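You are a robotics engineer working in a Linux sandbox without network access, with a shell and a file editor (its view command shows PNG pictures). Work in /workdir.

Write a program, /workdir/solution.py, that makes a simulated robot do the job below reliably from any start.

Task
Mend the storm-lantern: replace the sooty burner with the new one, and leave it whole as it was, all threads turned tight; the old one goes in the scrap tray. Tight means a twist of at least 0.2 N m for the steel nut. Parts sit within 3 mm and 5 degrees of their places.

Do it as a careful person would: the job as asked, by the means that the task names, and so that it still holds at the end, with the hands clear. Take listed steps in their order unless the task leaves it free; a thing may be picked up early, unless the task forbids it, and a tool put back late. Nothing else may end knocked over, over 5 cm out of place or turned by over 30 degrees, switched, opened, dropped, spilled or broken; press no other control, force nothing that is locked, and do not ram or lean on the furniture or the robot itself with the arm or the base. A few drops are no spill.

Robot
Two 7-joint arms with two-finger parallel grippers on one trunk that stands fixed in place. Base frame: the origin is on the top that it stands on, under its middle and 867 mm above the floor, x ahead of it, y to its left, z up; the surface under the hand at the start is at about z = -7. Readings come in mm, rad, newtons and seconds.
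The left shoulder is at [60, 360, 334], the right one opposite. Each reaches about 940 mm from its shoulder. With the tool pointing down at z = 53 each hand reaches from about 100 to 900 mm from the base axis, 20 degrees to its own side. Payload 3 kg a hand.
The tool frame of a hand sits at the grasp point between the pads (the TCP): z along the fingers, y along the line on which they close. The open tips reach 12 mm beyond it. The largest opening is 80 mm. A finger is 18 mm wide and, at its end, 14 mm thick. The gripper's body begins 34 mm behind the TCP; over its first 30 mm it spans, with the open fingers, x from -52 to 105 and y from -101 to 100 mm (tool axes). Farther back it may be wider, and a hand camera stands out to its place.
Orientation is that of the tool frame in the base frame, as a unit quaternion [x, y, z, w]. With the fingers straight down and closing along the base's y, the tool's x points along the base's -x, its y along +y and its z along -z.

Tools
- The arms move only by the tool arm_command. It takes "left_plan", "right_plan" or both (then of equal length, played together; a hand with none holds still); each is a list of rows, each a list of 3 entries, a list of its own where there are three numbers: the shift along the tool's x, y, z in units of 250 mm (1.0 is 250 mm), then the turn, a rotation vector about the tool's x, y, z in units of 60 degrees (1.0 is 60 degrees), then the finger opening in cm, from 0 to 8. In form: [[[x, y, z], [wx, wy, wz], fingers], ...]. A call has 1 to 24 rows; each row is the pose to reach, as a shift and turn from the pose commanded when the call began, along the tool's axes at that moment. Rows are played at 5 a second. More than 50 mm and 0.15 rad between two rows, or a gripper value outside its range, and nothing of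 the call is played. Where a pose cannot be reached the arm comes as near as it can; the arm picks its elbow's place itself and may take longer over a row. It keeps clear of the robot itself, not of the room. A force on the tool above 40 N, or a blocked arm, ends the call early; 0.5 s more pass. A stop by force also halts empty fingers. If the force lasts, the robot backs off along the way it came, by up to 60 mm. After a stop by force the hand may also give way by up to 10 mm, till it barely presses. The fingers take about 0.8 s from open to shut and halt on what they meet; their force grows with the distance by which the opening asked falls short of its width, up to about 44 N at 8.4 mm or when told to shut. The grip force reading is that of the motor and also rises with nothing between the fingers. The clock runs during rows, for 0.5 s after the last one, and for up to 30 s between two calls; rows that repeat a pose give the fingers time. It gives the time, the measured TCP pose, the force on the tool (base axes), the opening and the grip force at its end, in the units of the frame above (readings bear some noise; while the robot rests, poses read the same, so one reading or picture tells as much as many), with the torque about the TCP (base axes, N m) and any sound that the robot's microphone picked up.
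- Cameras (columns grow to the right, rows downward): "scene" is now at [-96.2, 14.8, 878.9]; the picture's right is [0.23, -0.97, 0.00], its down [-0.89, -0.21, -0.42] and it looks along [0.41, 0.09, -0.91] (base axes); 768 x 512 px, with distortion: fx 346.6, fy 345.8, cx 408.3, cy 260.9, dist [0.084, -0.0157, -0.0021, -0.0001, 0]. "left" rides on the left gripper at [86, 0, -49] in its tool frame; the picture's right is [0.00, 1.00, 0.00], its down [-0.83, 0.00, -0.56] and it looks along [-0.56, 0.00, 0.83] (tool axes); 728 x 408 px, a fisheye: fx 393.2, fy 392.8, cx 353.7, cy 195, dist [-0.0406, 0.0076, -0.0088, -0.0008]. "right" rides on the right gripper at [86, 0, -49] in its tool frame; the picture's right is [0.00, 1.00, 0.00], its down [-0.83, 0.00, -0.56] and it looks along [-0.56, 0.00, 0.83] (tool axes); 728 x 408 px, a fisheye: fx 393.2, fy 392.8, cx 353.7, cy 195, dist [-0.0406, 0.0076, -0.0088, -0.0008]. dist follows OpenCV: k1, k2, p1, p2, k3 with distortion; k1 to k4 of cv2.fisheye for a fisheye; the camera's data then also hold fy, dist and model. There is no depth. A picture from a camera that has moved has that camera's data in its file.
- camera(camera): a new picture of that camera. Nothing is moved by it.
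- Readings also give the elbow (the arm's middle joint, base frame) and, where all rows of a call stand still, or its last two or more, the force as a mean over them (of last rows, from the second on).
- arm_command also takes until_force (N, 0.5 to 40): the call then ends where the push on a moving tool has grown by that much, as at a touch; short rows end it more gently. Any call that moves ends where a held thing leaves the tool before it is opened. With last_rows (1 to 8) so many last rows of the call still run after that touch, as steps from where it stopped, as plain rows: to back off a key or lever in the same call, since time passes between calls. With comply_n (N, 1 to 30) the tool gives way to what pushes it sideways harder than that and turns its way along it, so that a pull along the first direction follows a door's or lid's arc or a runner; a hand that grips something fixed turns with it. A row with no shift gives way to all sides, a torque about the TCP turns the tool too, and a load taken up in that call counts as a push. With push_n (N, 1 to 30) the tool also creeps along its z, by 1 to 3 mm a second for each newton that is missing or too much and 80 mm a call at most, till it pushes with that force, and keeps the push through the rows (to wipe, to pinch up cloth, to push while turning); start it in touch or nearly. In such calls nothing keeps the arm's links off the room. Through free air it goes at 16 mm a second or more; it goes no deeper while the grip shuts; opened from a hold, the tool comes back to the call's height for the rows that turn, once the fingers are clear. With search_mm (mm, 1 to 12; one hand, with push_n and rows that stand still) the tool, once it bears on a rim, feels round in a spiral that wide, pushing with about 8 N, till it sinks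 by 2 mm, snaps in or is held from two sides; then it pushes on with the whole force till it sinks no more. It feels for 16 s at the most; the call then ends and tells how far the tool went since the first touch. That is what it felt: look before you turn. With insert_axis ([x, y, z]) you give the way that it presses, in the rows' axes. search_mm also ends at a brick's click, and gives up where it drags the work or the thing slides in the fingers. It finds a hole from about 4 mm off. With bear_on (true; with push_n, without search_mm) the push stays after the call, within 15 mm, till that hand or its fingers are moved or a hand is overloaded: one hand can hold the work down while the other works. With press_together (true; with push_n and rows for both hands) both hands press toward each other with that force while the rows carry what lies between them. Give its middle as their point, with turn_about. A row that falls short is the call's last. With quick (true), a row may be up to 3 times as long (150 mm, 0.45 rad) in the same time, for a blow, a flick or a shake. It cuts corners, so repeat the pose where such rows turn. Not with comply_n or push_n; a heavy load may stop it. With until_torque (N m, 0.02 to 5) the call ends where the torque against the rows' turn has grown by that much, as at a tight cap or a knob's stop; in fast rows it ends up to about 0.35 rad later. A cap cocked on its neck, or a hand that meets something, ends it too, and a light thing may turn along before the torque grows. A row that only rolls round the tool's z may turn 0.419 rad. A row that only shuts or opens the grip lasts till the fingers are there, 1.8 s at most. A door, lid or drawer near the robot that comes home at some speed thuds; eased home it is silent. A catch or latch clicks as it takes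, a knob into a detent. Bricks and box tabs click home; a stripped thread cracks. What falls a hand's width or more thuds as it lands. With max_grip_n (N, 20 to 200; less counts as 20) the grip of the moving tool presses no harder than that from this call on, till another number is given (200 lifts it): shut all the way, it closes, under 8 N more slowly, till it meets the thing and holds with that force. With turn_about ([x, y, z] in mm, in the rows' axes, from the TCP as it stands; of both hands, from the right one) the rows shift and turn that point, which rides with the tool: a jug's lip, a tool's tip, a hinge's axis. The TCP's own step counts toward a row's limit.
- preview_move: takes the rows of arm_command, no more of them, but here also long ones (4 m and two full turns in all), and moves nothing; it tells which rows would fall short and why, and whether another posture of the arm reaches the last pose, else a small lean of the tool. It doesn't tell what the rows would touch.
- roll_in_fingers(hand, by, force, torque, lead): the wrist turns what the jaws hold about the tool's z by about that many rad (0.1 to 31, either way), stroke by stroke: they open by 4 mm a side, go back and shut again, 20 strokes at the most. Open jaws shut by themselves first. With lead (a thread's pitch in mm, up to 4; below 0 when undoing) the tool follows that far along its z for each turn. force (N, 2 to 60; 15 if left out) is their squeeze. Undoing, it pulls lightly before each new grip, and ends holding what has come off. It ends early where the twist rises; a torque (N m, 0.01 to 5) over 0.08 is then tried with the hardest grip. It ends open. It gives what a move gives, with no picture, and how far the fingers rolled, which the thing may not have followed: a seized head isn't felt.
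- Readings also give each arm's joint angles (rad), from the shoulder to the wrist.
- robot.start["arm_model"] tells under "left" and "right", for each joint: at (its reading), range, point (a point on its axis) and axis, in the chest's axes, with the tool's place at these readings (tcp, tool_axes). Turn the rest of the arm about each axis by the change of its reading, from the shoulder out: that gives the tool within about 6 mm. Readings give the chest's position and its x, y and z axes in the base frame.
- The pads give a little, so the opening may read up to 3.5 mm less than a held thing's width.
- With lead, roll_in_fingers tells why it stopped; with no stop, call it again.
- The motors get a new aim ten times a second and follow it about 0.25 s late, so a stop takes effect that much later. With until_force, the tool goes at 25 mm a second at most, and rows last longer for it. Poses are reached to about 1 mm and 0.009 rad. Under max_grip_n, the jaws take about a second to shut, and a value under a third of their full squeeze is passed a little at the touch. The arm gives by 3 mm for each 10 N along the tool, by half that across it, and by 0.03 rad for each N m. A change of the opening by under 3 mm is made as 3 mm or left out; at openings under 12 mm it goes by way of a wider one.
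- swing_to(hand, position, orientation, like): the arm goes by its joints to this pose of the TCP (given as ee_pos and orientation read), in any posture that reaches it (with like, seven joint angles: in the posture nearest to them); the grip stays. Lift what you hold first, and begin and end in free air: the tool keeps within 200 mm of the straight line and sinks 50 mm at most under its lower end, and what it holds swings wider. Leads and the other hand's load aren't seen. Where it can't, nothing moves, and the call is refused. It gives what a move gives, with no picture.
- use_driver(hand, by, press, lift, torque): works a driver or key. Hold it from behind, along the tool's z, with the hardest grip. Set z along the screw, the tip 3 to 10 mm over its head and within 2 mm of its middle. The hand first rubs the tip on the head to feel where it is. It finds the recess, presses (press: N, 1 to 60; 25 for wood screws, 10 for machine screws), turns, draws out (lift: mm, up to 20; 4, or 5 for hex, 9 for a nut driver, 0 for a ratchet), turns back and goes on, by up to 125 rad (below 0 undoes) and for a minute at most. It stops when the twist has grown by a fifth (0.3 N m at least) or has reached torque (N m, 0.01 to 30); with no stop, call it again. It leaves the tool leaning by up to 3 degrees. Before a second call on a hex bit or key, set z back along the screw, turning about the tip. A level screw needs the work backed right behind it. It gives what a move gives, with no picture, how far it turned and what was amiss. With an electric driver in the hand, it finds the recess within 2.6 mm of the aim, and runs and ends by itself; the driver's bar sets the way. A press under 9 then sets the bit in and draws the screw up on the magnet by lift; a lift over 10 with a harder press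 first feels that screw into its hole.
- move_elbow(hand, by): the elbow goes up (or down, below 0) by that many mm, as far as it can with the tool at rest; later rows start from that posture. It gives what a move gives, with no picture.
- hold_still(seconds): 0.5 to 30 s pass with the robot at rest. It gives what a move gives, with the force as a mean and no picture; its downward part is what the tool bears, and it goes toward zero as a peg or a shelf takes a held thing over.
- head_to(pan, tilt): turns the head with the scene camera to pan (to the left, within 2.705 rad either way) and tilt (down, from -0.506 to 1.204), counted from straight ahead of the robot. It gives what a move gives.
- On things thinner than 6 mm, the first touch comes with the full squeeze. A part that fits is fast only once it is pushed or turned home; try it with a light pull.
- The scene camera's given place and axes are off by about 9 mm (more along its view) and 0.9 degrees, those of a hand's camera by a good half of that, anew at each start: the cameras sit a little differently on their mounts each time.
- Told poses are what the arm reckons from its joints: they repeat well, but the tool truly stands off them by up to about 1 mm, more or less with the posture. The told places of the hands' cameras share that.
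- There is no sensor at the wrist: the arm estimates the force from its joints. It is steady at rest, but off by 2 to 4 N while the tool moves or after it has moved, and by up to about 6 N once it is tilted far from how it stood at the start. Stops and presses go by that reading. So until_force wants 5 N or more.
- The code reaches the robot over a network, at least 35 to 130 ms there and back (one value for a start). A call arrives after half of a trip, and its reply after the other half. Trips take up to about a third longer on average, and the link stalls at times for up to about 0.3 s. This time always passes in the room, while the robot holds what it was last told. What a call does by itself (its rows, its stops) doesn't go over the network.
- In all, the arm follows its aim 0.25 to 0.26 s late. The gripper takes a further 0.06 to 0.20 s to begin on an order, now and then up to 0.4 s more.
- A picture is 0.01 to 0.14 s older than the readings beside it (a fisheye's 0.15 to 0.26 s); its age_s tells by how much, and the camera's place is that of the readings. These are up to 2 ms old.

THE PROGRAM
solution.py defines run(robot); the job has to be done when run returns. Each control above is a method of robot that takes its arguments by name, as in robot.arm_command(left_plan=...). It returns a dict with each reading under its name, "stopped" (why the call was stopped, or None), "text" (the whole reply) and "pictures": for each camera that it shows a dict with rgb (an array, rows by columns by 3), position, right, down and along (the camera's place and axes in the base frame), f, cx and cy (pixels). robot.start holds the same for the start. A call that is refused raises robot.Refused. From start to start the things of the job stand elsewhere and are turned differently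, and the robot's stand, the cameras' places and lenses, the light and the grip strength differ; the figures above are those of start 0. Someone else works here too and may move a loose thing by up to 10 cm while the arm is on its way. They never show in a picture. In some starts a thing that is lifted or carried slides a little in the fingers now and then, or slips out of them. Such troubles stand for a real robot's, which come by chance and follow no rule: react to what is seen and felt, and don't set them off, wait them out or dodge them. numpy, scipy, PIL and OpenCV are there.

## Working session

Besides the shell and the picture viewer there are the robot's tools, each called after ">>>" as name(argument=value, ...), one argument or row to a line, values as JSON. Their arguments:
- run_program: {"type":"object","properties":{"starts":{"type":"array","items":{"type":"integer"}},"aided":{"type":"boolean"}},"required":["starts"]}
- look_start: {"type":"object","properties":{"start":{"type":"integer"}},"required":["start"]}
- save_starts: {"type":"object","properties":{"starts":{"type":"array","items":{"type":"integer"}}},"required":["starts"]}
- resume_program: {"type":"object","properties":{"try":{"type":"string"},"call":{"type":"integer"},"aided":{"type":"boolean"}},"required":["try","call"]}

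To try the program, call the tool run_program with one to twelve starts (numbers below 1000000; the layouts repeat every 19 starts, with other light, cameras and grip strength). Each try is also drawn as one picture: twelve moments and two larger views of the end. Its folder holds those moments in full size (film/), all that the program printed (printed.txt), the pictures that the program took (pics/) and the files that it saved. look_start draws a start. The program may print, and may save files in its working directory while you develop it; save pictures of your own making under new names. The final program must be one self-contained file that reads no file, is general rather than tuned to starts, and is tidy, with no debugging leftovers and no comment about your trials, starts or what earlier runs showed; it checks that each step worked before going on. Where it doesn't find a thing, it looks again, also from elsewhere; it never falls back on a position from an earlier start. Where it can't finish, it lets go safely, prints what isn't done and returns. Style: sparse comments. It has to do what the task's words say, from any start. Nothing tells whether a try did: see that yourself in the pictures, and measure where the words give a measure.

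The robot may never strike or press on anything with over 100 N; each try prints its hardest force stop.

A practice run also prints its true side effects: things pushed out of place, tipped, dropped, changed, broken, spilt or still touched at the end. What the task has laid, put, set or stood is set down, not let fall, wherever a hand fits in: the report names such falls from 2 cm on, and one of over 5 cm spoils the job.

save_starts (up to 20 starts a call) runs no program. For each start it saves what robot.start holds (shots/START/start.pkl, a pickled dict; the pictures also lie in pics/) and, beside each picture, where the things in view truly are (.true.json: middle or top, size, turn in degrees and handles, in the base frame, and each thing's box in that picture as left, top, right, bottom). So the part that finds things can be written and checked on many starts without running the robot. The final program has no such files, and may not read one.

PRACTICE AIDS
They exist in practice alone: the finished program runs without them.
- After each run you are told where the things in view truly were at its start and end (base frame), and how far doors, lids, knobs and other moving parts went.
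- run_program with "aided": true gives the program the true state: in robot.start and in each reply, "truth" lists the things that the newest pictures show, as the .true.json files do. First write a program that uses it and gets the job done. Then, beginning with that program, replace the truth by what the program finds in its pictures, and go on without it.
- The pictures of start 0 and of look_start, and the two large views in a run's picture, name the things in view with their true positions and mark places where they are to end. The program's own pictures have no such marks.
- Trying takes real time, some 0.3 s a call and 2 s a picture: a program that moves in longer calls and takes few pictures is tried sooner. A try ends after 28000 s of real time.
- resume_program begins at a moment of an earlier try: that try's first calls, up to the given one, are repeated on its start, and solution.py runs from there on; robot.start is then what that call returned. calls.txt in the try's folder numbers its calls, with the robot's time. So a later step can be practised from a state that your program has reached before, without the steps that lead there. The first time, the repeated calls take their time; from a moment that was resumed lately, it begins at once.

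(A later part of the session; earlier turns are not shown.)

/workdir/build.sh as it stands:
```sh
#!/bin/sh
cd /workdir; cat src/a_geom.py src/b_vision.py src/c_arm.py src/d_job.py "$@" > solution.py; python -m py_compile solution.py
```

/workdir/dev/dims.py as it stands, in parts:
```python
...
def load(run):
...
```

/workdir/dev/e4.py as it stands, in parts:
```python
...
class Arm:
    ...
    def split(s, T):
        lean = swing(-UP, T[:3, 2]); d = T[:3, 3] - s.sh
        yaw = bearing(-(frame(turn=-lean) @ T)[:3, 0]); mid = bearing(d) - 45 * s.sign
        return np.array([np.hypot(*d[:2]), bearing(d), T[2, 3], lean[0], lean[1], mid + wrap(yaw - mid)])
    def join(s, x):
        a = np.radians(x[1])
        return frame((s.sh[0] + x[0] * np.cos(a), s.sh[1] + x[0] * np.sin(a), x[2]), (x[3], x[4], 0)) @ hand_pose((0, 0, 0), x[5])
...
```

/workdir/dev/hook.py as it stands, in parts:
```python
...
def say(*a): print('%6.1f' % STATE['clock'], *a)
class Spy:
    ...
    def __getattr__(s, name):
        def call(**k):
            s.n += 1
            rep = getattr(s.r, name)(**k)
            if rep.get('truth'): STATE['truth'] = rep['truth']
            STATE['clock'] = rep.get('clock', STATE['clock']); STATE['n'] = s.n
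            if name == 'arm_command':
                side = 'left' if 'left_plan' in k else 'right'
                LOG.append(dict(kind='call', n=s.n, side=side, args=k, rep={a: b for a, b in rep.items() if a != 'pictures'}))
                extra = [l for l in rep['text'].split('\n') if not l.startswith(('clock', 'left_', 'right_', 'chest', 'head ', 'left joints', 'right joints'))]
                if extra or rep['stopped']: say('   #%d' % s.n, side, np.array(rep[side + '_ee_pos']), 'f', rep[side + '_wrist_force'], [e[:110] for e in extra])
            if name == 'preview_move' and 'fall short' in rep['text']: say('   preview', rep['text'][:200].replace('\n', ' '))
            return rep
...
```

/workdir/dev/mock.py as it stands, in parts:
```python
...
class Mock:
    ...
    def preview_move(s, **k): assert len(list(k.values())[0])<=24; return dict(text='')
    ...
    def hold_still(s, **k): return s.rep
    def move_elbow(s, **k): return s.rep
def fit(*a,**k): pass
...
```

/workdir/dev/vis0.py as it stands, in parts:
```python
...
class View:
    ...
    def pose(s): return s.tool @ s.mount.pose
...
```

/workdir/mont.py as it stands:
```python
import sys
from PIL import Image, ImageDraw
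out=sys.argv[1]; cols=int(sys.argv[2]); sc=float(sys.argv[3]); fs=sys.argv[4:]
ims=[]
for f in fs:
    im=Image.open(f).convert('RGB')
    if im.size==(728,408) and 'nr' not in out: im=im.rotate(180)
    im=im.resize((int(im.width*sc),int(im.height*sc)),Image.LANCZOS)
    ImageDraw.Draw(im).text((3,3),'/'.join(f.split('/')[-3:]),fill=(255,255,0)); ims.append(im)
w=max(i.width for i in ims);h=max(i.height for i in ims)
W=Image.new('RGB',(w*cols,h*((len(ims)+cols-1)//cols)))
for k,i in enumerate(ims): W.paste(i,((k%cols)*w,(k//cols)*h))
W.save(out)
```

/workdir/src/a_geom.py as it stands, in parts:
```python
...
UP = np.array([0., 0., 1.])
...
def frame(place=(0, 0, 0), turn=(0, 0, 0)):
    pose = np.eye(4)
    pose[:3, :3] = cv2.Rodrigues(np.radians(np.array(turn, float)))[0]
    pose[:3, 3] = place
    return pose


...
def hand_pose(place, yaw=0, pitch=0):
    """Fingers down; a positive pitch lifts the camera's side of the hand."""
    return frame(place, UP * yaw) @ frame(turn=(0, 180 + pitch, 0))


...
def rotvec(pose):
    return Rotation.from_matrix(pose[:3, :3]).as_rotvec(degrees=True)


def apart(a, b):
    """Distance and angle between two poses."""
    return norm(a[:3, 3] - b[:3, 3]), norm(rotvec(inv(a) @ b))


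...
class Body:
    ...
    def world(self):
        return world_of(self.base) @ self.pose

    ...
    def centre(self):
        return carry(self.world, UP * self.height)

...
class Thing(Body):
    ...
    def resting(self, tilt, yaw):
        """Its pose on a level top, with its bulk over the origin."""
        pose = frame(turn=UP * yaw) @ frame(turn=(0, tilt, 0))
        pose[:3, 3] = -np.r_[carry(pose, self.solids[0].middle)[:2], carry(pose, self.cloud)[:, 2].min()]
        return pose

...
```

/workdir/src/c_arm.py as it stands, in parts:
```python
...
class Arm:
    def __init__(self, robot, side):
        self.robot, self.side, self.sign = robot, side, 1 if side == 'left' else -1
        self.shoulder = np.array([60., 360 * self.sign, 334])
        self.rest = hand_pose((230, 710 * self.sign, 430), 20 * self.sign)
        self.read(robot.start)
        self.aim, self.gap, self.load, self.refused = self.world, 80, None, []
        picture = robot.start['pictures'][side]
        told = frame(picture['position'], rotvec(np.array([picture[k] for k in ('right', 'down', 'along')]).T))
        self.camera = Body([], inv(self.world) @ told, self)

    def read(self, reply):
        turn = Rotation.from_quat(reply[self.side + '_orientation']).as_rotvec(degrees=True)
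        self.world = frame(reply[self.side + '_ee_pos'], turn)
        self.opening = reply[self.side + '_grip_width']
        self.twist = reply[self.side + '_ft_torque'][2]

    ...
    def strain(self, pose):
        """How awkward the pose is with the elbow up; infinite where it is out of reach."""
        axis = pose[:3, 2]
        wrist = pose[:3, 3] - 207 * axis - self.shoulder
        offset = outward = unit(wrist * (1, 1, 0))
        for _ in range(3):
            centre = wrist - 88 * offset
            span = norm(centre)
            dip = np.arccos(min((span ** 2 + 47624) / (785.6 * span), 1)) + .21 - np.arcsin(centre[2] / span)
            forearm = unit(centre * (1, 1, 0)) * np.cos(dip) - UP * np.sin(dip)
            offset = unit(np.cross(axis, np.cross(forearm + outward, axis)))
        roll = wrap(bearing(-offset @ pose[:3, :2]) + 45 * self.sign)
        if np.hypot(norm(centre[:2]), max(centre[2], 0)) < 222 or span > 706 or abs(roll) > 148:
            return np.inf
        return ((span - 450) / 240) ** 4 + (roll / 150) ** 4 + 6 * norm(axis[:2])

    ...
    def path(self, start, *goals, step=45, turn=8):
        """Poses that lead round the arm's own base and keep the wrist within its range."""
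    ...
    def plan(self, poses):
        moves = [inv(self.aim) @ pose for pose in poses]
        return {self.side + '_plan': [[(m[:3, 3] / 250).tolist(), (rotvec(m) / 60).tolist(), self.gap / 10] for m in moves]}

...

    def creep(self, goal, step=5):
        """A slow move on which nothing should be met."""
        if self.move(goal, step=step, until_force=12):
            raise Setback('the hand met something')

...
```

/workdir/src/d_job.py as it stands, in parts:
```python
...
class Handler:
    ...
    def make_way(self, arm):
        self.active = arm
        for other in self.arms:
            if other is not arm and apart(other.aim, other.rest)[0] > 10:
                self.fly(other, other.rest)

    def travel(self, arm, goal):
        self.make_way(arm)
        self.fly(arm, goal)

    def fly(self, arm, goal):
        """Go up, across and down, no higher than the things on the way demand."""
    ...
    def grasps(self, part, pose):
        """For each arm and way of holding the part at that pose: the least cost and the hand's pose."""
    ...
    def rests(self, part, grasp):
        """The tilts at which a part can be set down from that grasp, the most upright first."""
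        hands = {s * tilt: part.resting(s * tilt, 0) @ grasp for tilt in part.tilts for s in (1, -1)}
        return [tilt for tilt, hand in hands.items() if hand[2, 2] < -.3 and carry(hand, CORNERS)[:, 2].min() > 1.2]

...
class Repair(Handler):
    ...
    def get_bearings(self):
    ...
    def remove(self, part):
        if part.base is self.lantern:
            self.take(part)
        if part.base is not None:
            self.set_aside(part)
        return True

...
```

```bash
cd /workdir && cat > dev/e7.py <<'E'


import re
def fk(robot, side, q):
    m = robot.start['arm_model'][side]; T = np.eye(4)
    for a, a0, p, ax in zip(q, m['at'], m['point'], m['axis']):
        T = T @ frame(p, np.degrees(a - a0) * np.array(ax)) @ frame(-np.array(p))
    E = frame(m['tcp']); E[:3, :3] = np.array(m['tool_axes']).T
    return frame(robot.start['chest position']) @ T @ E
def run(robot):
    job = Repair(robot); L, R = job.arms
    job.travel(R, hand_pose((330, 100, 350), 110))
    seen = set()
    def why(*goals):
        t = robot.preview_move(**R.plan(R.path(R.aim, *goals, step=180, turn=45)))['text']
        if 'fall short' not in t: return 'ok'
        m = re.search(r': ([^:;]*); short by ([\d.]+) mm', t)
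        if m[1] not in seen: seen.add(m[1]); print(t[:400])
        return m[1].split()[-2][:3] + '%.0f' % float(m[2]) + ('' if 'no clear posture' in t else '*')
    for q1, q2, q3 in ((-.4, -.1, -.1), (0, -.3, -1.1), (.3, -.3, -1.4), (.65, -.3, -1.75), (.65, -.8, -1.75), (1., -.5, -2.1)):
        q = [q1, q2, q3, 1.9, q2 * .9 * (q3 < -1), 1.2, -.5]; P = fk(robot, 'left', q)
        try: rep = robot.swing_to(hand='left', position=P[:3, 3].tolist(), orientation=Rotation.from_matrix(P[:3, :3]).as_quat().tolist(), like=q)
        except robot.Refused as e: print(e); continue
        print(rep['clock'], P[:3, 3].round(), P[:3, 2].round(2), rep['left_joint angles'], rep['left_elbow'])
        for xy, z in (((214, 244), 186), ((200, 260), 186), ((293, 372), 80), ((243, 342), 36)):
            print('  ', xy, *[why(hand_pose((*xy, 260), yaw), hand_pose((*xy, z), yaw)) for yaw in (-20, 25, 70, 115, 160, 205, 250)])
E
./build.sh dev/e7.py
```

```text
(no output)
```

>>> run_program(
  starts=[4],
  aided=true,
)

```text
start 4: the program ran to its end; ended at 37 s after 178 calls; force stops 0; side effects: none; picture: runs/013_start4/film.png
truly, at the start (base frame, mm): red lantern tank middle [224.0, 190.0, 98.0], turned -79.0 degrees; new burner middle [189.0, 366.0, 28.0], turned -163.0 degrees; glass chimney middle [224.0, 190.0, 109.0], turned -79.0 degrees; red lantern hood middle [224.0, 190.0, 178.0], turned -79.0 degrees; steel nut middle [213.0, 244.0, 178.0], turned -79.0 degrees; steel nut middle [235.0, 136.0, 178.0], turned -79.0 degrees; sooty burner middle [224.0, 190.0, 67.0], turned -79.0 degrees; scrap top [214.0, 3.0, 9.0], turned -108.0 degrees; soda maker head middle [722.0, -142.0, 322.0], turned to 80.0 degrees (shut 0.0, open 80.0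); nut cracker lever middle [659.0, 186.0, 202.0], turned to -75.0 degrees (shut -75.0, open 4.0); soda bottle middle [553.0, -28.0, 96.0], turned -88.0 degrees; gas button middle [777.0, -140.0, 330.0], slid to -0.0 (shut 0.0, open 5.0); pressing cup middle [666.0, 456.0, 198.0], slid to 82.0 (shut 0.0, open 82.0); pecan middle [565.0, 42.0, 6.0], turned -8.0 degrees; soda maker middle [714.0, -143.0, 161.0], turned -88.0 degrees; pecan middle [563.0, 97.0, 6.0], turned -8.0 degrees
truly, at the end (base frame, mm): red lantern tank middle [224.0, 190.0, 98.0], turned -79.0 degrees; new burner middle [189.0, 366.0, 28.0], turned -163.0 degrees; glass chimney middle [224.0, 190.0, 109.0], turned -79.0 degrees; red lantern hood middle [224.0, 190.0, 178.0], turned -79.0 degrees; steel nut middle [213.0, 244.0, 178.0], turned -79.0 degrees; steel nut middle [235.0, 136.0, 178.0], turned -79.0 degrees; sooty burner middle [224.0, 190.0, 67.0], turned -79.0 degrees; scrap top [214.0, 3.0, 9.0], turned -108.0 degrees; coffee bean jar middle [459.0, 779.0, 46.0], turned -88.0 degrees; coffee caddy middle [333.0, 685.0, 38.0], turned -88.0 degrees; lantern work board middle [230.0, 113.0, 0.0], turned -88.0 degrees; scrap tray middle [214.0, 3.0, 16.0], turned -108.0 degrees; soda bottle middle [553.0, -28.0, 96.0], turned -88.0 degrees; nut cracker lever middle [659.0, 186.0, 202.0], turned to -75.0 degrees (shut -75.0, open 4.0); burner stand middle [257.0, 315.0, 12.0], turned -88.0 degrees; pecan middle [563.0, 97.0, 6.0], turned -8.0 degrees
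truly, parts that move: soda maker head turns from 0 (shut) to 80 (open) degrees: 80 at the start, 80 to 80 on the way, 80 at the end; nut cracker lever turns from -75 (shut) to 4 (open) degrees: -75 at the start, -75 to -75 on the way, -75 at the end; gas button slides from 0 (shut) to 5 (open) mm: -0 at the start, -0 to -0 on the way, -0 at the end; pressing cup slides from 0 (shut) to 82 (open) mm: 82 at the start, 82 to 82 on the way, 82 at the end
9.5 [551. 629. 457.] [ 0.13  0.06 -0.99] [-0.346, -0.094, -0.152, 1.892, -0.003, 1.21, -0.496] [103.9, 389.1, 656.0]
right hand would fall short: row 3, 4 (row 3: the arm would meet the other arm; short by 39.0 mm and 0.419 rad; another posture of the arm reaches the last pose)
   (214, 244) oth39* oth41* oth50 ok ok oth8* oth44
   (200, 260) oth53 oth73 oth70 oth25 oth17 oth17 oth57
   (293, 372) oth124* oth111* oth98* oth87* ok ok ok
   (243, 342) oth68 oth32 oth100 oth40 oth87* oth87* oth87
15.1 [249. 889. 468.] [ 0.1   0.16 -0.98] [0.0, -0.298, -1.101, 1.901, -0.267, 1.196, -0.503] [2.7, 434.1, 647.0]
   (214, 244) oth24* ok oth21* ok ok ok oth13*
   (200, 260) oth41 ok oth41 oth5* ok ok oth29
   (293, 372) ok ok ok ok ok ok ok
right hand would fall short: row 6 (row 6: the arm would meet the robot's body; short by 84.0 mm and 0.0 rad; no clear posture reaches the last pose from here; it does with the tool turned by [0.175, 0.489, 0.0] rad about the base axes)
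   (243, 342) oth87 oth62 oth62 oth50 ok ok rob84
19.5 [258. 896. 419.] [ 0.09  0.07 -0.99] [0.295, -0.278, -1.405, 1.897, -0.246, 1.199, -0.517] [13.1, 458.9, 642.0]
   (214, 244) ok ok ok ok ok ok ok
   (200, 260) oth20* ok oth16* ok ok ok oth8*
   (293, 372) ok ok ok ok ok ok ok
   (243, 342) oth6 rob68 rob84 rob82 ok ok rob84
24.1 [269. 898. 361.] [ 0.04 -0.02 -1.  ] [0.648, -0.3, -1.745, 1.901, -0.276, 1.199, -0.499] [24.2, 490.0, 632.1]
   (214, 244) ok ok ok ok ok ok ok
   (200, 260) oth4* ok ok ok ok ok ok
   (293, 372) ok ok ok ok ok ok ok
   (243, 342) oth23 rob68 oth21 rob82 ok ok oth22
28.9 [220. 934. 258.] [ 0.1  -0.07 -0.99] [0.651, -0.805, -1.749, 1.897, -0.721, 1.203, -0.501] [-79.9, 569.0, 543.0]
   (214, 244) ok ok ok ok ok ok ok
   (200, 260) ok ok ok ok ok ok ok
   (293, 372) ok ok ok ok ok ok ok
   (243, 342) oth23 rob68 oth21 rob82 ok ok oth22
33.5 [260. 901. 238.] [-0.07 -0.16 -0.98] [0.969, -0.529, -2.056, 1.897, -0.489, 1.213, -0.473] [11.0, 560.2, 588.0]
   (214, 244) ok ok ok ok ok ok ok
   (200, 260) ok oth16 ok ok ok oth16 oth9*
   (293, 372) oth22* ok oth11* ok ok ok oth10*
   (243, 342) oth34 oth51 oth44 rob82 ok oth16* oth51
```

```bash
cd /workdir && head -c 1500 runs/013_start4/printed.txt
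```

```text
9.5 [551. 629. 457.] [ 0.13  0.06 -0.99] [-0.346, -0.094, -0.152, 1.892, -0.003, 1.21, -0.496] [103.9, 389.1, 656.0]
right hand would fall short: row 3, 4 (row 3: the arm would meet the other arm; short by 39.0 mm and 0.419 rad; another posture of the arm reaches the last pose)
   (214, 244) oth39* oth41* oth50 ok ok oth8* oth44
   (200, 260) oth53 oth73 oth70 oth25 oth17 oth17 oth57
   (293, 372) oth124* oth111* oth98* oth87* ok ok ok
   (243, 342) oth68 oth32 oth100 oth40 oth87* oth87* oth87
15.1 [249. 889. 468.] [ 0.1   0.16 -0.98] [0.0, -0.298, -1.101, 1.901, -0.267, 1.196, -0.503] [2.7, 434.1, 647.0]
   (214, 244) oth24* ok oth21* ok ok ok oth13*
   (200, 260) oth41 ok oth41 oth5* ok ok oth29
   (293, 372) ok ok ok ok ok ok ok
right hand would fall short: row 6 (row 6: the arm would meet the robot's body; short by 84.0 mm and 0.0 rad; no clear posture reaches the last pose from here; it does with the tool turned by [0.175, 0.489, 0.0] rad about the base axes)
   (243, 342) oth87 oth62 oth62 oth50 ok ok rob84
19.5 [258. 896. 419.] [ 0.09  0.07 -0.99] [0.295, -0.278, -1.405, 1.897, -0.246, 1.199, -0.517] [13.1, 458.9, 642.0]
   (214, 244) ok ok ok ok ok ok ok
   (200, 260) oth20* ok oth16* ok ok ok oth8*
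   (293, 372) ok ok ok ok ok ok ok
   (243, 342) oth6 rob68 rob84 rob82 ok ok rob84
24.1 [269. 898. 361.] [ 0.04 -0.02 -1.  ] [0.648, -0.3, -1.745, 1.901, -0.276, 1.199, -0.499] [24.2, 490.0, 632.1]
   (214, 244) ok ok ok ok ok ok ok
   (200, 260) oth4* ok ok ok ok ok ok
 
```

```bash
cd /workdir && python mont.py v/b.png 2 0.8 $(ls runs/012_start4/pics/*scene.png | tail -2) shots/28/pics/000_scene.png shots/16/pics/000_scene.png && python - <<'E'
import pickle
exec(''.join(open('src/'+f).read() for f in ('a_geom.py','b_vision.py','c_arm.py','d_job.py'))+open('dev/e7.py').read())
class R: start=pickle.load(open('shots/4/start.pkl','rb'))
from scipy.optimize import least_squares
for side,s in (('left',1),('right',-1)):
  for P in (hand_pose((400,760*s,450),40*s),hand_pose((380,700*s,450),30*s),hand_pose((420,680*s,470),30*s)):
    f=lambda x:(lambda D:np.r_[D[:3,3],rotvec(D)*3])(inv(P)@fk(R,side,[.6,*x]))
    r=least_squares(f,[-.3,-1.4,1.9,-.3,1.2,-.4]); print(side,P[:3,3],r.x.round(2),r.cost)
E
```

```text
left [400. 760. 450.] [-0.49 -1.21  1.88 -0.46  1.46  0.19] 1.3516662568611767e-23
left [380. 700. 450.] [-0.8  -1.02  2.04 -0.65  1.59  0.26] 3.944416202441614e-26
left [420. 680. 470.] [-0.61 -1.01  1.96 -0.51  1.54  0.22] 4.2582384962965734e-26
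right [ 400. -760.  450.] [-0.49 -1.21  1.88 -0.46  1.46  0.18] 2.3633889898761498e-24
right [ 380. -700.  450.] [-0.79 -1.02  2.04 -0.65  1.58  0.26] 3.564196695409658e-26
right [ 420. -680.  470.] [-0.61 -1.02  1.96 -0.51  1.54  0.22] 4.6992229651113285e-26
```

View /workdir/v/b.png

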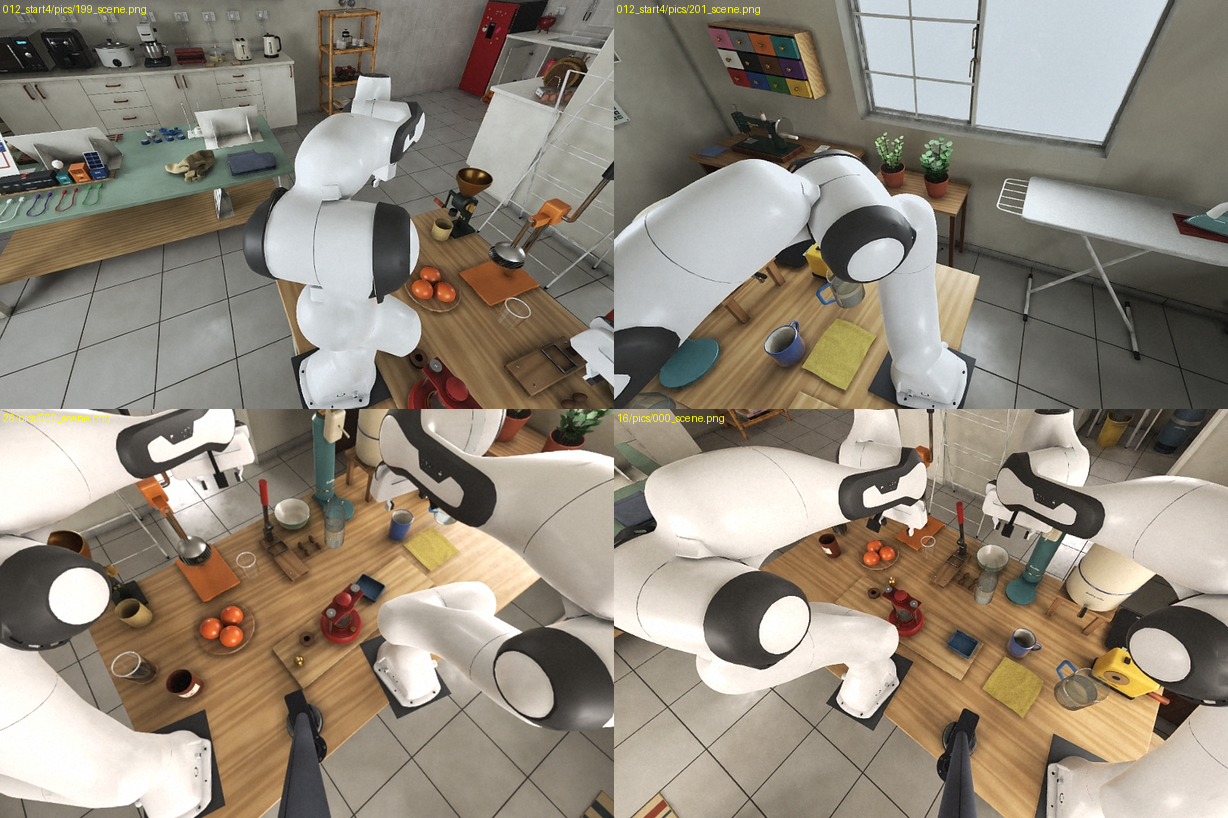

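```bash
cd /workdir && python - <<'E'
s=open('src/c_arm.py').read()
s=s.replace("< 222 or span > 706 or abs(roll) > 148:","< 205 or span > 712 or abs(roll) > 148 or cramped:")
s=s.replace("        if np.hypot(norm(centre[:2])","        cramped = norm(pose[:2, 3] - self.shoulder[:2] * (1, -1)) < max(215 - pose[2, 3] / 6, 180)\n        if np.hypot(norm(centre[:2])")
s=s.replace("self.rest = hand_pose((230, 710 * self.sign, 430), 20 * self.sign)","self.rest, self.parked = hand_pose((380, 770 * self.sign, 450), 40 * self.sign), False")
s=s.replace('''    def creep(self''','''    def tuck(self, parked):
        """At the rest pose: turn the shoulder out of the other arm's way, or back for work."""
        like = (.6, -.5, -1.25, 1.9, -.45, 1.45, .2) if parked else (-.9, -.2, 0, 1.9, 0, 1.45, -.2)
        reply = self.robot.swing_to(hand=self.side, position=self.rest[:3, 3].tolist(), like=list(like),
                                    orientation=Rotation.from_matrix(self.rest[:3, :3]).as_quat().tolist())
        self.read(reply)
        self.aim, self.parked = self.world if reply['stopped'] else self.rest, parked

    def creep(self''')
open('src/c_arm.py','w').write(s)
s=open('src/d_job.py').read()
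s=s.replace('''            if other is not arm and apart(other.aim, other.rest)[0] > 10:
                self.fly(other, other.rest)
''','''            if other is not arm and not other.parked:
                self.fly(other, other.rest)
                other.tuck(True)
        if arm.parked:
            arm.tuck(False)
''')
open('src/d_job.py','w').write(s)
s=open('dev/mock.py').read()
s=s.replace("    def move_elbow","    def swing_to(s, **k): return s.rep\n    def move_elbow")
open('dev/mock.py','w').write(s)
s=open('dev/hook.py').read()
s=s.replace("            if name == 'preview_move'","            if name == 'swing_to': say('   swing', k['hand'], rep[k['hand'] + '_joint angles'], rep[k['hand'] + '_ee_pos'], rep['stopped'] or '')\n            if name == 'preview_move'")
open('dev/hook.py','w').write(s)
E
(python dev/mock.py 0 3 4 8 > v/m1.txt 2>&1 & python dev/mock.py 15 16 17 18 > v/m2.txt 2>&1; wait); cat v/m1.txt v/m2.txt | cut -c1-400; ./build.sh dev/hook.py
```

```text
0 cpu 48 robot 931 calls 506 pics 97 l+:nut[231  88]x8 l-:nut[380  20] r+:nut[253 196]x10 r-:nut[400 160] r+:hood[242 142] r-:hood[ 420 -120] r+:chim[242 142] r-:chim[380 280] r+:soot[242 142] r-:soot[ 226 -105] l+:new [333 411] p10 l-:new [420  80] p10 r+:new [420  80] r-:new [242 142] r+:chim[380 280] r-:chim[242 142] r+:hood[ 420 -120] r-:hood[242 142] r+:nut[380  20] r-:nut[231  88] r+:nut[231
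3 cpu 51 robot 910 calls 491 pics 95 l+:nut[259  53]x8 l-:nut[220 -60] l+:nut[287 159]x8 l-:nut[420 220] r+:hood[273 106] r-:hood[420 -20] r+:chim[273 106] r-:chim[320 260] r+:soot[273 106] r-:soot[ 289 -154] l+:new [243 342] p50 l-:new [420 380] p50 l+:new [420 380] l-:new [273 106] r+:chim[320 260] r-:chim[273 106] r+:hood[420 -20] r-:hood[273 106] r+:nut[220 -60] r-:nut[259  53] r+:nut[259  53]
4 cpu 42 robot 882 calls 462 pics 91 r+:nut[234 136]x8 r-:nut[380 120] r+:nut[214 244]x8 r-:nut[360 220] r+:hood[224 190] r-:hood[420 -20] r+:chim[224 190] r-:chim[ 420 -220] r+:soot[224 190] r-:soot[214   3] l+:new [189 366] p50 l-:new [360 320] p50 r+:new [360 320] r-:new [224 190] r+:chim[ 420 -220] r-:chim[224 190] r+:hood[420 -20] r-:hood[224 190] r+:nut[380 120] r-:nut[234 136] r+:nut[234 13
8 cpu 52 robot 850 calls 456 pics 91 l+:nut[275 -17]x8 l-:nut[420 -20] l+:nut[277  93]x8 l-:nut[420 160] l+:hood[276  38] l-:hood[420 300] l+:chim[276  38] l-:chim[ 280 -320] l+:soot[276  38] l-:soot[ 331 -131] l+:new [171 290] p50 l-:new [320 180] p50 l+:new [320 180] l-:new [276  38] l+:chim[ 280 -320] l-:chim[276  38] l+:hood[420 300] l-:hood[276  38] l+:nut[420 -20] l-:nut[275 -17] l+:nut[275 
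Stopped: it went wrong too often. Not done: fit the new burner; fit the chimney; fit the hood; put a nut on; run that nut down; put a nut on; run that nut down; tighten a nut; tighten a nut
15 cpu 70 robot 632 calls 334 pics 83 l+:nut[216  98]x8 l-:nut[220 -40] r+:nut[244 204]x9 r-:nut[380 160] r+:hood[230 151] r-:hood[400  20] r+:chim[230 151] r-:chim[360 260] r+:soot[230 151] r-:soot[ 281 -164] p51 t51 l+:new [364 362] p-21 t121 l-:new [379 359] p49 t51 l+:new [379 359] p1 t51 l-:new [419 339] p1 t51 l+:new [419 339] p1 t51 l-:new [419 339] p1 t51 l+:new [419 339] p1 t51 l-:new [41
16 cpu 58 robot 1322 calls 691 pics 116 r+:nut[287 317]x10 r-:nut[420 200] l+:nut[299 427] p30x6 l+:nut[299 427] p20x8 l+:nut[299 427] p30x4 l-:nut[420 420] p30 r+:hood[293 372] r-:hood[400 -40] r+:chim[293 372] r-:chim[260 240] r+:soot[293 372] r-:soot[302 125] l+:new [438 532] l-:new [420 300] r+:new [420 300] r-:new [293 372] r+:chim[260 240] r-:chim[293 372] r+:hood[400 -40] r-:hood[293 372] r
17 cpu 55 robot 893 calls 498 pics 97 l+:nut[271 -44]x9 l-:nut[420 -40] l+:nut[229  58]x9 l-:nut[380 100] l+:hood[250   7] l-:hood[420 240] l+:chim[250   7] l-:chim[380  20] l+:soot[250   7] l-:soot[ 323 -217] l+:new [220 317] p40 l-:new [400 480] p40 l+:new [400 480] l-:new [250   7] l+:chim[380  20] l-:chim[250   7] l+:hood[420 240] l-:hood[250   7] l+:nut[420 -40] l-:nut[271 -44] l+:nut[271 -44
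18 cpu 44 robot 855 calls 458 pics 91 l+:nut[249  54]x8 l-:nut[400  -0] r+:nut[249 164]x8 r-:nut[400 160] r+:hood[249 109] r-:hood[ 420 -220] r+:chim[249 109] r-:chim[280 280] r+:soot[249 109] r-:soot[273 -91] r+:new [279 414] p-10 r-:new [380 260] p-10 r+:new [380 260] r-:new [249 109] r+:chim[280 280] r-:chim[249 109] r+:hood[ 420 -220] r-:hood[249 109] r+:nut[400   0] r-:nut[249  54] r+:nut[249
```

```bash
cd /workdir && cat > dev/dbg.py <<'E'
import sys; sys.argv=sys.argv[:1]
exec(open('dev/mock.py').read())
M=Mock(15); out=[]; j=Repair(M); j.get_bearings(); p=j.new; p.pose=frame((420,340,j.bench.table))@p.resting(51,0)
for t in (*j.nuts,j.hood,j.chimney,j.sooty): j.things.remove(t)
print({(k[0].side[0],k[1]):(round(v[0],1),j.rests(p,hand_pose(UP*20,0,k[1]))) for k,v in j.grasps(p,p.world).items()})
print({(k[0].side[0],k[1]):round(v[0],1) for k,v in j.grasps(p,j.lantern.world@p.seat).items()})
E
python dev/dbg.py
```

```text
{('l', -70): (np.float64(4.7), [51, 90, 121]), ('r', -70): (np.float64(6.0), [51, 90, 121]), ('l', -60): (np.float64(3.1), [51, 90]), ('r', -60): (np.float64(4.6), [51, 90]), ('l', -50): (np.float64(2.1), [51, 90]), ('r', -50): (np.float64(4.0), [51, 90]), ('l', -40): (np.float64(3.2), [51, 90]), ('l', -30): (np.float64(4.4), [51]), ('l', -20): (np.float64(5.5), [0, 51]), ('l', -10): (np.float64(6.4), [0, 51]), ('l', 0): (np.float64(6.2), [0, 51]), ('l', 30): (np.float64(5.0), [0, -51]), ('l', 40): (np.float64(3.8), [0, -51]), ('l', 50): (np.float64(2.7), [0, -51]), ('r', 50): (np.float64(3.8), [0, -51]), ('l', 60): (np.float64(3.6), [-51]), ('r', 60): (np.float64(4.4), [-51]), ('l', 70): (np.float64(4.8), [-51, -90]), ('r', 70): (np.float64(5.3), [-51, -90]), ('l', 80): (np.float64(5.5), [-51, -90]), ('r', 80): (np.float64(6.2), [-51, -90]),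 ('r', 90): (np.float64(7.1), [-51, -90]), ('l', 100): (np.float64(7.0), [-51, -90, -121]), ('r', 100): (np.float64(8.0), [-51, -90, -121])}
{('r', 0): np.float64(4.7)}
```

>>> run_program(
  starts=[1,5,11],
  aided=true,
)

```text
start 1: the program ran to its end; ended at 664 s after 384 calls; force stops 11, the hardest at 60 N; side effects: none; picture: runs/014_start1/film.png
truly, at the start (base frame, mm): red lantern tank middle [248.0, -30.0, 99.0], turned -102.0 degrees; new burner middle [302.0, 185.0, 29.0], turned -39.0 degrees; glass chimney middle [248.0, -30.0, 110.0], turned -102.0 degrees; red lantern hood middle [248.0, -30.0, 179.0], turned -102.0 degrees; steel nut middle [259.0, 24.0, 179.0], turned -102.0 degrees; steel nut middle [237.0, -84.0, 179.0], turned -102.0 degrees; sooty burner middle [248.0, -30.0, 68.0], turned -102.0 degrees; scrap top [240.0, -207.0, 10.0], turned -110.0 degrees; filter tap middle [615.0, -541.0, 185.0], turned to 0.0 degrees (shut 0.0, open 90.0); nut cracker lever middle [660.0, 17.0, 204.0], turned to -75.0 degrees (shut -75.0, open 4.0); soda maker head middle [746.0, -306.0, 323.0], turned to 80.0 degrees (shut 0.0, open 80.0); pressing cup middle [647.0, 287.0, 199.0], slid to 82.0 (shut 0.0, open 82.0); filter top middle [754.0, -526.0, 347.0], turned -84.0 degrees; mug middle [472.0, -463.0, 43.0], turned -64.0 degrees; soda bottle middle [569.0, -204.0, 97.0], turned -84.0 degrees; gas button middle [801.0, -300.0, 332.0], slid to -0.0 (shut 0.0, open 5.0)
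truly, at the end (base frame, mm): red lantern tank middle [249.0, -28.0, 99.0], turned -101.0 degrees; new burner middle [250.0, -28.0, 68.0], turned -85.0 degrees; glass chimney middle [399.0, -299.0, 52.0], turned -78.0 degrees; red lantern hood middle [419.0, -40.0, 19.0], turned 180.0 degrees; steel nut middle [419.0, 79.0, 5.0], turned 62.0 degrees; steel nut middle [399.0, -160.0, 5.0], turned 43.0 degrees; sooty burner middle [237.0, -207.0, 33.0], turned -164.0 degrees; scrap top [240.0, -207.0, 10.0], turned -110.0 degrees; wind-up lamp switch middle [585.0, -725.0, 130.0], turned to -11.0 degrees (shut -11.0, open 11.0); water jug middle [439.0, -652.0, 72.0], turned 65.0 degrees; filter tap middle [615.0, -541.0, 185.0], turned to 0.0 degrees (shut 0.0, open 90.0); wind-up lamp middle [588.0, -755.0, 62.0], turned -84.0 degrees; coffee bean jar middle [418.0, 594.0, 47.0], turned -84.0 degrees
truly, parts that move: filter tap turns from 0 (shut) to 90 (open) degrees: 0 at the start, 0 to 0 on the way, 0 at the end; nut cracker lever turns from -75 (shut) to 4 (open) degrees: -75 at the start, -75 to -75 on the way, -75 at the end; soda maker head turns from 0 (shut) to 80 (open) degrees: 80 at the start, 80 to 80 on the way, 80 at the end; pressing cup slides from 0 (shut) to 82 (open) mm: 82 at the start, 82 to 82 on the way, 82 at the end; gas button slides from 0 (shut) to 5 (open) mm: -0 at the start, -0 to -0 on the way, -0 at the end; wind-up lamp switch turns from -11 (shut) to 11 (open) degrees: -11 at the start, -11 to -11 on the way, -11 at the end; lamp crank turns from 0 (shut) to 360 (open) degrees: -0 at the start, -0 to -0 on the way, -0 at the end
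 the hardest at 60 N']
 660.6    #382 right [ 426.  -653.6  157.7] f [-1.7, 3.9, 9.7] ['hardest press of base, trunk or arm so far: 60 N', 'stops so far: 12, the hardest at 60 N', 'stopped in row 2 (right hand): the force on the tool passed its limit at 48 N (the readings are from after the']
Trying again: stopped in row 2 (right hand): the force on the tool passed its limit at 48 N (the readings are from after the stop); the commanded pose is now the measured one
 660.6 DONE #382 install ['chimney'] real 983
Stopped: it went wrong too often. Not done: fit the chimney; fit the hood; put a nut on; run that nut down; put a nut on; run that nut down; tighten a nut; tighten a nut
 662.8    #383 right [ 421.9 -656.7  448.4] f [1.6, 1.5, -3.8] ['hardest press of base, trunk or arm so far: 60 N', 'stops so far: 12, the hardest at 60 N']
 664.3    #384 right [ 376.1 -773.9  446.4] f [0.6, 1.5, -2.2] ['hardest press of base, trunk or arm so far: 60 N', 'stops so far: 12, the hardest at 60 N']

start 5: the program ran to its end; ended at 1631 s after 990 calls; force stops 0; side effects: none; picture: runs/014_start5/film.png
truly, at the start (base frame, mm): red lantern tank middle [258.0, 32.0, 100.0], turned -114.0 degrees; new burner middle [182.0, 175.0, 30.0], turned 65.0 degrees; glass chimney middle [258.0, 32.0, 111.0], turned -114.0 degrees; red lantern hood middle [258.0, 32.0, 180.0], turned -114.0 degrees; steel nut middle [280.0, 82.0, 180.0], turned -114.0 degrees; steel nut middle [236.0, -19.0, 180.0], turned -114.0 degrees; sooty burner middle [258.0, 32.0, 69.0], turned -114.0 degrees; scrap top [296.0, -145.0, 11.0], turned -91.0 degrees; soda maker head middle [700.0, -177.0, 324.0], turned to 80.0 degrees (shut 0.0, open 80.0); gas button middle [755.0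, -178.0, 332.0], slid to -0.0 (shut 0.0, open 5.0); filter top middle [681.0, -397.0, 348.0], turned -91.0 degrees; soda maker middle [692.0, -177.0, 163.0], turned -91.0 degrees; filter crock middle [658.0, -397.0, 218.0], turned -91.0 degrees; filter tap middle [541.0, -395.0, 185.0], turned to 0.0 degrees (shut 0.0, open 90.0); nut cracker lever middle [654.0, 154.0, 204.0], turned to -75.0 degrees (shut -75.0, open 4.0); soda bottle middle [537.0, -54.0, 98.0], turned -91.0 degrees
truly, at the end (base frame, mm): red lantern tank middle [155.0, -50.0, 98.0], turned -53.0 degrees; new burner middle [155.0, -50.0, 70.0], turned 100.0 degrees; glass chimney middle [152.0, -50.0, 109.0], turned -56.0 degrees; red lantern hood middle [146.0, -51.0, 178.0], turned -53.0 degrees; steel nut middle [113.0, -7.0, 174.0], turned 93.0 degrees; steel nut middle [179.0, -94.0, 181.0], turned -25.0 degrees; sooty burner middle [279.0, -201.0, 34.0], turned -107.0 degrees; scrap top [277.0, -198.0, 11.0], turned -70.0 degrees; wind-up lamp switch middle [488.0, -574.0, 131.0], turned to -11.0 degrees (shut -11.0, open 11.0); lamp crank middle [486.0, -710.0, 47.0], turned to -0.0 degrees (shut 0.0, open 360.0); coffee bean jar middle [486.0, 757.0, 48.0], turned -91.0 degrees; coffee caddy middle [354.0, 669.0, 40.0], turned -91.0 degrees; wind-up lamp middle [487.0, -604.0, 63.0], turned -91.0 degrees
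truly, parts that move: soda maker head turns from 0 (shut) to 80 (open) degrees: 80 at the start, 80 to 80 on the way, 80 at the end; gas button slides from 0 (shut) to 5 (open) mm: -0 at the start, -0 to -0 on the way, -0 at the end; filter tap turns from 0 (shut) to 90 (open) degrees: 0 at the start, 0 to 0 on the way, 0 at the end; nut cracker lever turns from -75 (shut) to 4 (open) degrees: -75 at the start, -75 to -75 on the way, -75 at the end; pressing cup slides from 0 (shut) to 82 (open) mm: 82 at the start, 82 to 82 on the way, 82 at the end; wind-up lamp switch turns from -11 (shut) to 11 (open) degrees: -11 at the start, -11 to -11 on the way, -11 at the end; lamp crank turns from 0 (shut) to 360 (open) degrees: -0 at the start, -0 to -0 on the way, -0 at the end
hardest press of base, trunk or arm so far: 46 N', 'stops so far: 4']
1609.7    preview right hand would fall short: row 5, 6, 7 (row 5: joint 2, 7 at its end (1 is at the shoulder); short by 33.0 mm and 1.553 rad; another posture of the arm reaches the last pose)
1616.8    #986 right [163.2 -51.7 389.6] f [4.1, -0.6, -0.7] ['hardest press of base, trunk or arm so far: 46 N', 'stops so far: 4']
1618.2    #987 right [163.6 -52.  288.7] f [2.7, 0.5, -0.5] ['hardest press of base, trunk or arm so far: 46 N', 'stops so far: 4']
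1618.2  inspect #988 False lantern [155 -50  98] err [ 3.5 -1.2 -9.2] yaw -53 e23.2 tilt 0/7 s0.22
1618.2 DONE #988 tighten ['nut'] real 2577
Stopped: the lantern was not found. Not done: tighten a nut
1625.9    #989 right [163.8 -51.8 450. ] f [1.3, -0.3, -2.1] ['hardest press of base, trunk or arm so far: 46 N', 'stops so far: 4']
1631.4    #990 right [ 379.4 -770.4  450.2] f [2.6, 0.4, 0.1] ['hardest press of base, trunk or arm so far: 46 N', 'stops so far: 4']

start 11: the program ran to its end; ended at 295 s after 198 calls; force stops 0; side effects: pl nut0 is still touched; picture: runs/014_start11/film.png
truly, at the start (base frame, mm): red lantern tank middle [260.0, 55.0, 98.0], turned -79.0 degrees; new burner middle [366.0, 315.0, 12.0], turned -12.0 degrees; glass chimney middle [260.0, 55.0, 109.0], turned -79.0 degrees; red lantern hood middle [260.0, 55.0, 178.0], turned -79.0 degrees; steel nut middle [250.0, 109.0, 178.0], turned -79.0 degrees; steel nut middle [271.0, 1.0, 178.0], turned -79.0 degrees; sooty burner middle [260.0, 55.0, 67.0], turned -79.0 degrees; scrap top [309.0, -89.0, 9.0], turned -84.0 degrees; soda maker head middle [738.0, -80.0, 322.0], turned to 80.0 degrees (shut 0.0, open 80.0); filter top middle [753.0, -300.0, 346.0], turned -82.0 degrees; gas button middle [793.0, -73.0, 331.0], slid to -0.0 (shut 0.0, open 5.0); filter tap middle [615.0, -320.0, 183.0], turned to 0.0 degrees (shut 0.0, open 90.0); filter crock middle [731.0, -303.0, 216.0], turned -82.0 degrees; nut cracker lever middle [642.0, 239.0, 202.0], turned to -75.0 degrees (shut -75.0, open 4.0); soda maker middle [730.0, -81.0, 161.0], turned -82.0 degrees; filter stand middle [761.0, -299.0, 69.0], turned -82.0 degrees
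truly, at the end (base frame, mm): red lantern tank middle [260.0, 54.0, 98.0], turned -78.0 degrees; new burner middle [366.0, 315.0, 12.0], turned -12.0 degrees; glass chimney middle [260.0, 54.0, 109.0], turned -78.0 degrees; red lantern hood middle [260.0, 54.0, 178.0], turned -78.0 degrees; steel nut middle [380.0, 770.0, 442.0], turned 121.0 degrees; steel nut middle [271.0, 0.0, 178.0], turned -78.0 degrees; sooty burner middle [260.0, 54.0, 67.0], turned -78.0 degrees; scrap top [310.0, -90.0, 9.0], turned -84.0 degrees; coffee bean jar middle [382.0, 809.0, 46.0], turned -82.0 degrees; pressing cup middle [621.0, 509.0, 198.0], slid to 82.0 (shut 0.0, open 82.0); coffee caddy middle [266.0, 702.0, 39.0], turned -82.0 degrees
truly, parts that move: soda maker head turns from 0 (shut) to 80 (open) degrees: 80 at the start, 80 to 80 on the way, 80 at the end; gas button slides from 0 (shut) to 5 (open) mm: -0 at the start, -0 to -0 on the way, -0 at the end; filter tap turns from 0 (shut) to 90 (open) degrees: 0 at the start, 0 to 0 on the way, 0 at the end; nut cracker lever turns from -75 (shut) to 4 (open) degrees: -75 at the start, -75 to -75 on the way, -75 at the end; pressing cup slides from 0 (shut) to 82 (open) mm: 82 at the start, 82 to 82 on the way, 82 at the end; wind-up lamp switch turns from -11 (shut) to 11 (open) degrees: -11 at the start, -11 to -11 on the way, -11 at the end
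hing outside); the commanded pose is now th']
Trying again: stopped in row 4 (left hand): the arm was blocked (forearm on something outside); the commanded pose is now the measured one
 284.3 DONE #195 remove ['nut'] real 499
Stopped: it went wrong too often. Not done: set that nut aside; undo a nut; set that nut aside; take the hood off; take the chimney off; put the sooty burner in the scrap tray; fit the new burner; fit the chimney; fit the hood; put a nut on; run that nut down; put a nut on; run that nut down; tighten a nut; tighten a nut
 288.0    #196 left [381.3 160.8 450.2] f [0.7, -0.3, -0.3] ['the left forearm leant on something, up to 5 N', 'hardest press of base, trunk or arm so far: 42 N', 'stops so far: 12']
 293.5    #197 left [399.6 724.3 449.6] f [-0.5, -1.0, -0.2] ['hardest press of base, trunk or arm so far: 42 N', 'stops so far: 12']
 294.6    #198 left [380.2 770.5 449.6] f [-0.1, 0.2, -1.4] ['hardest press of base, trunk or arm so far: 42 N', 'stops so far: 12']
```

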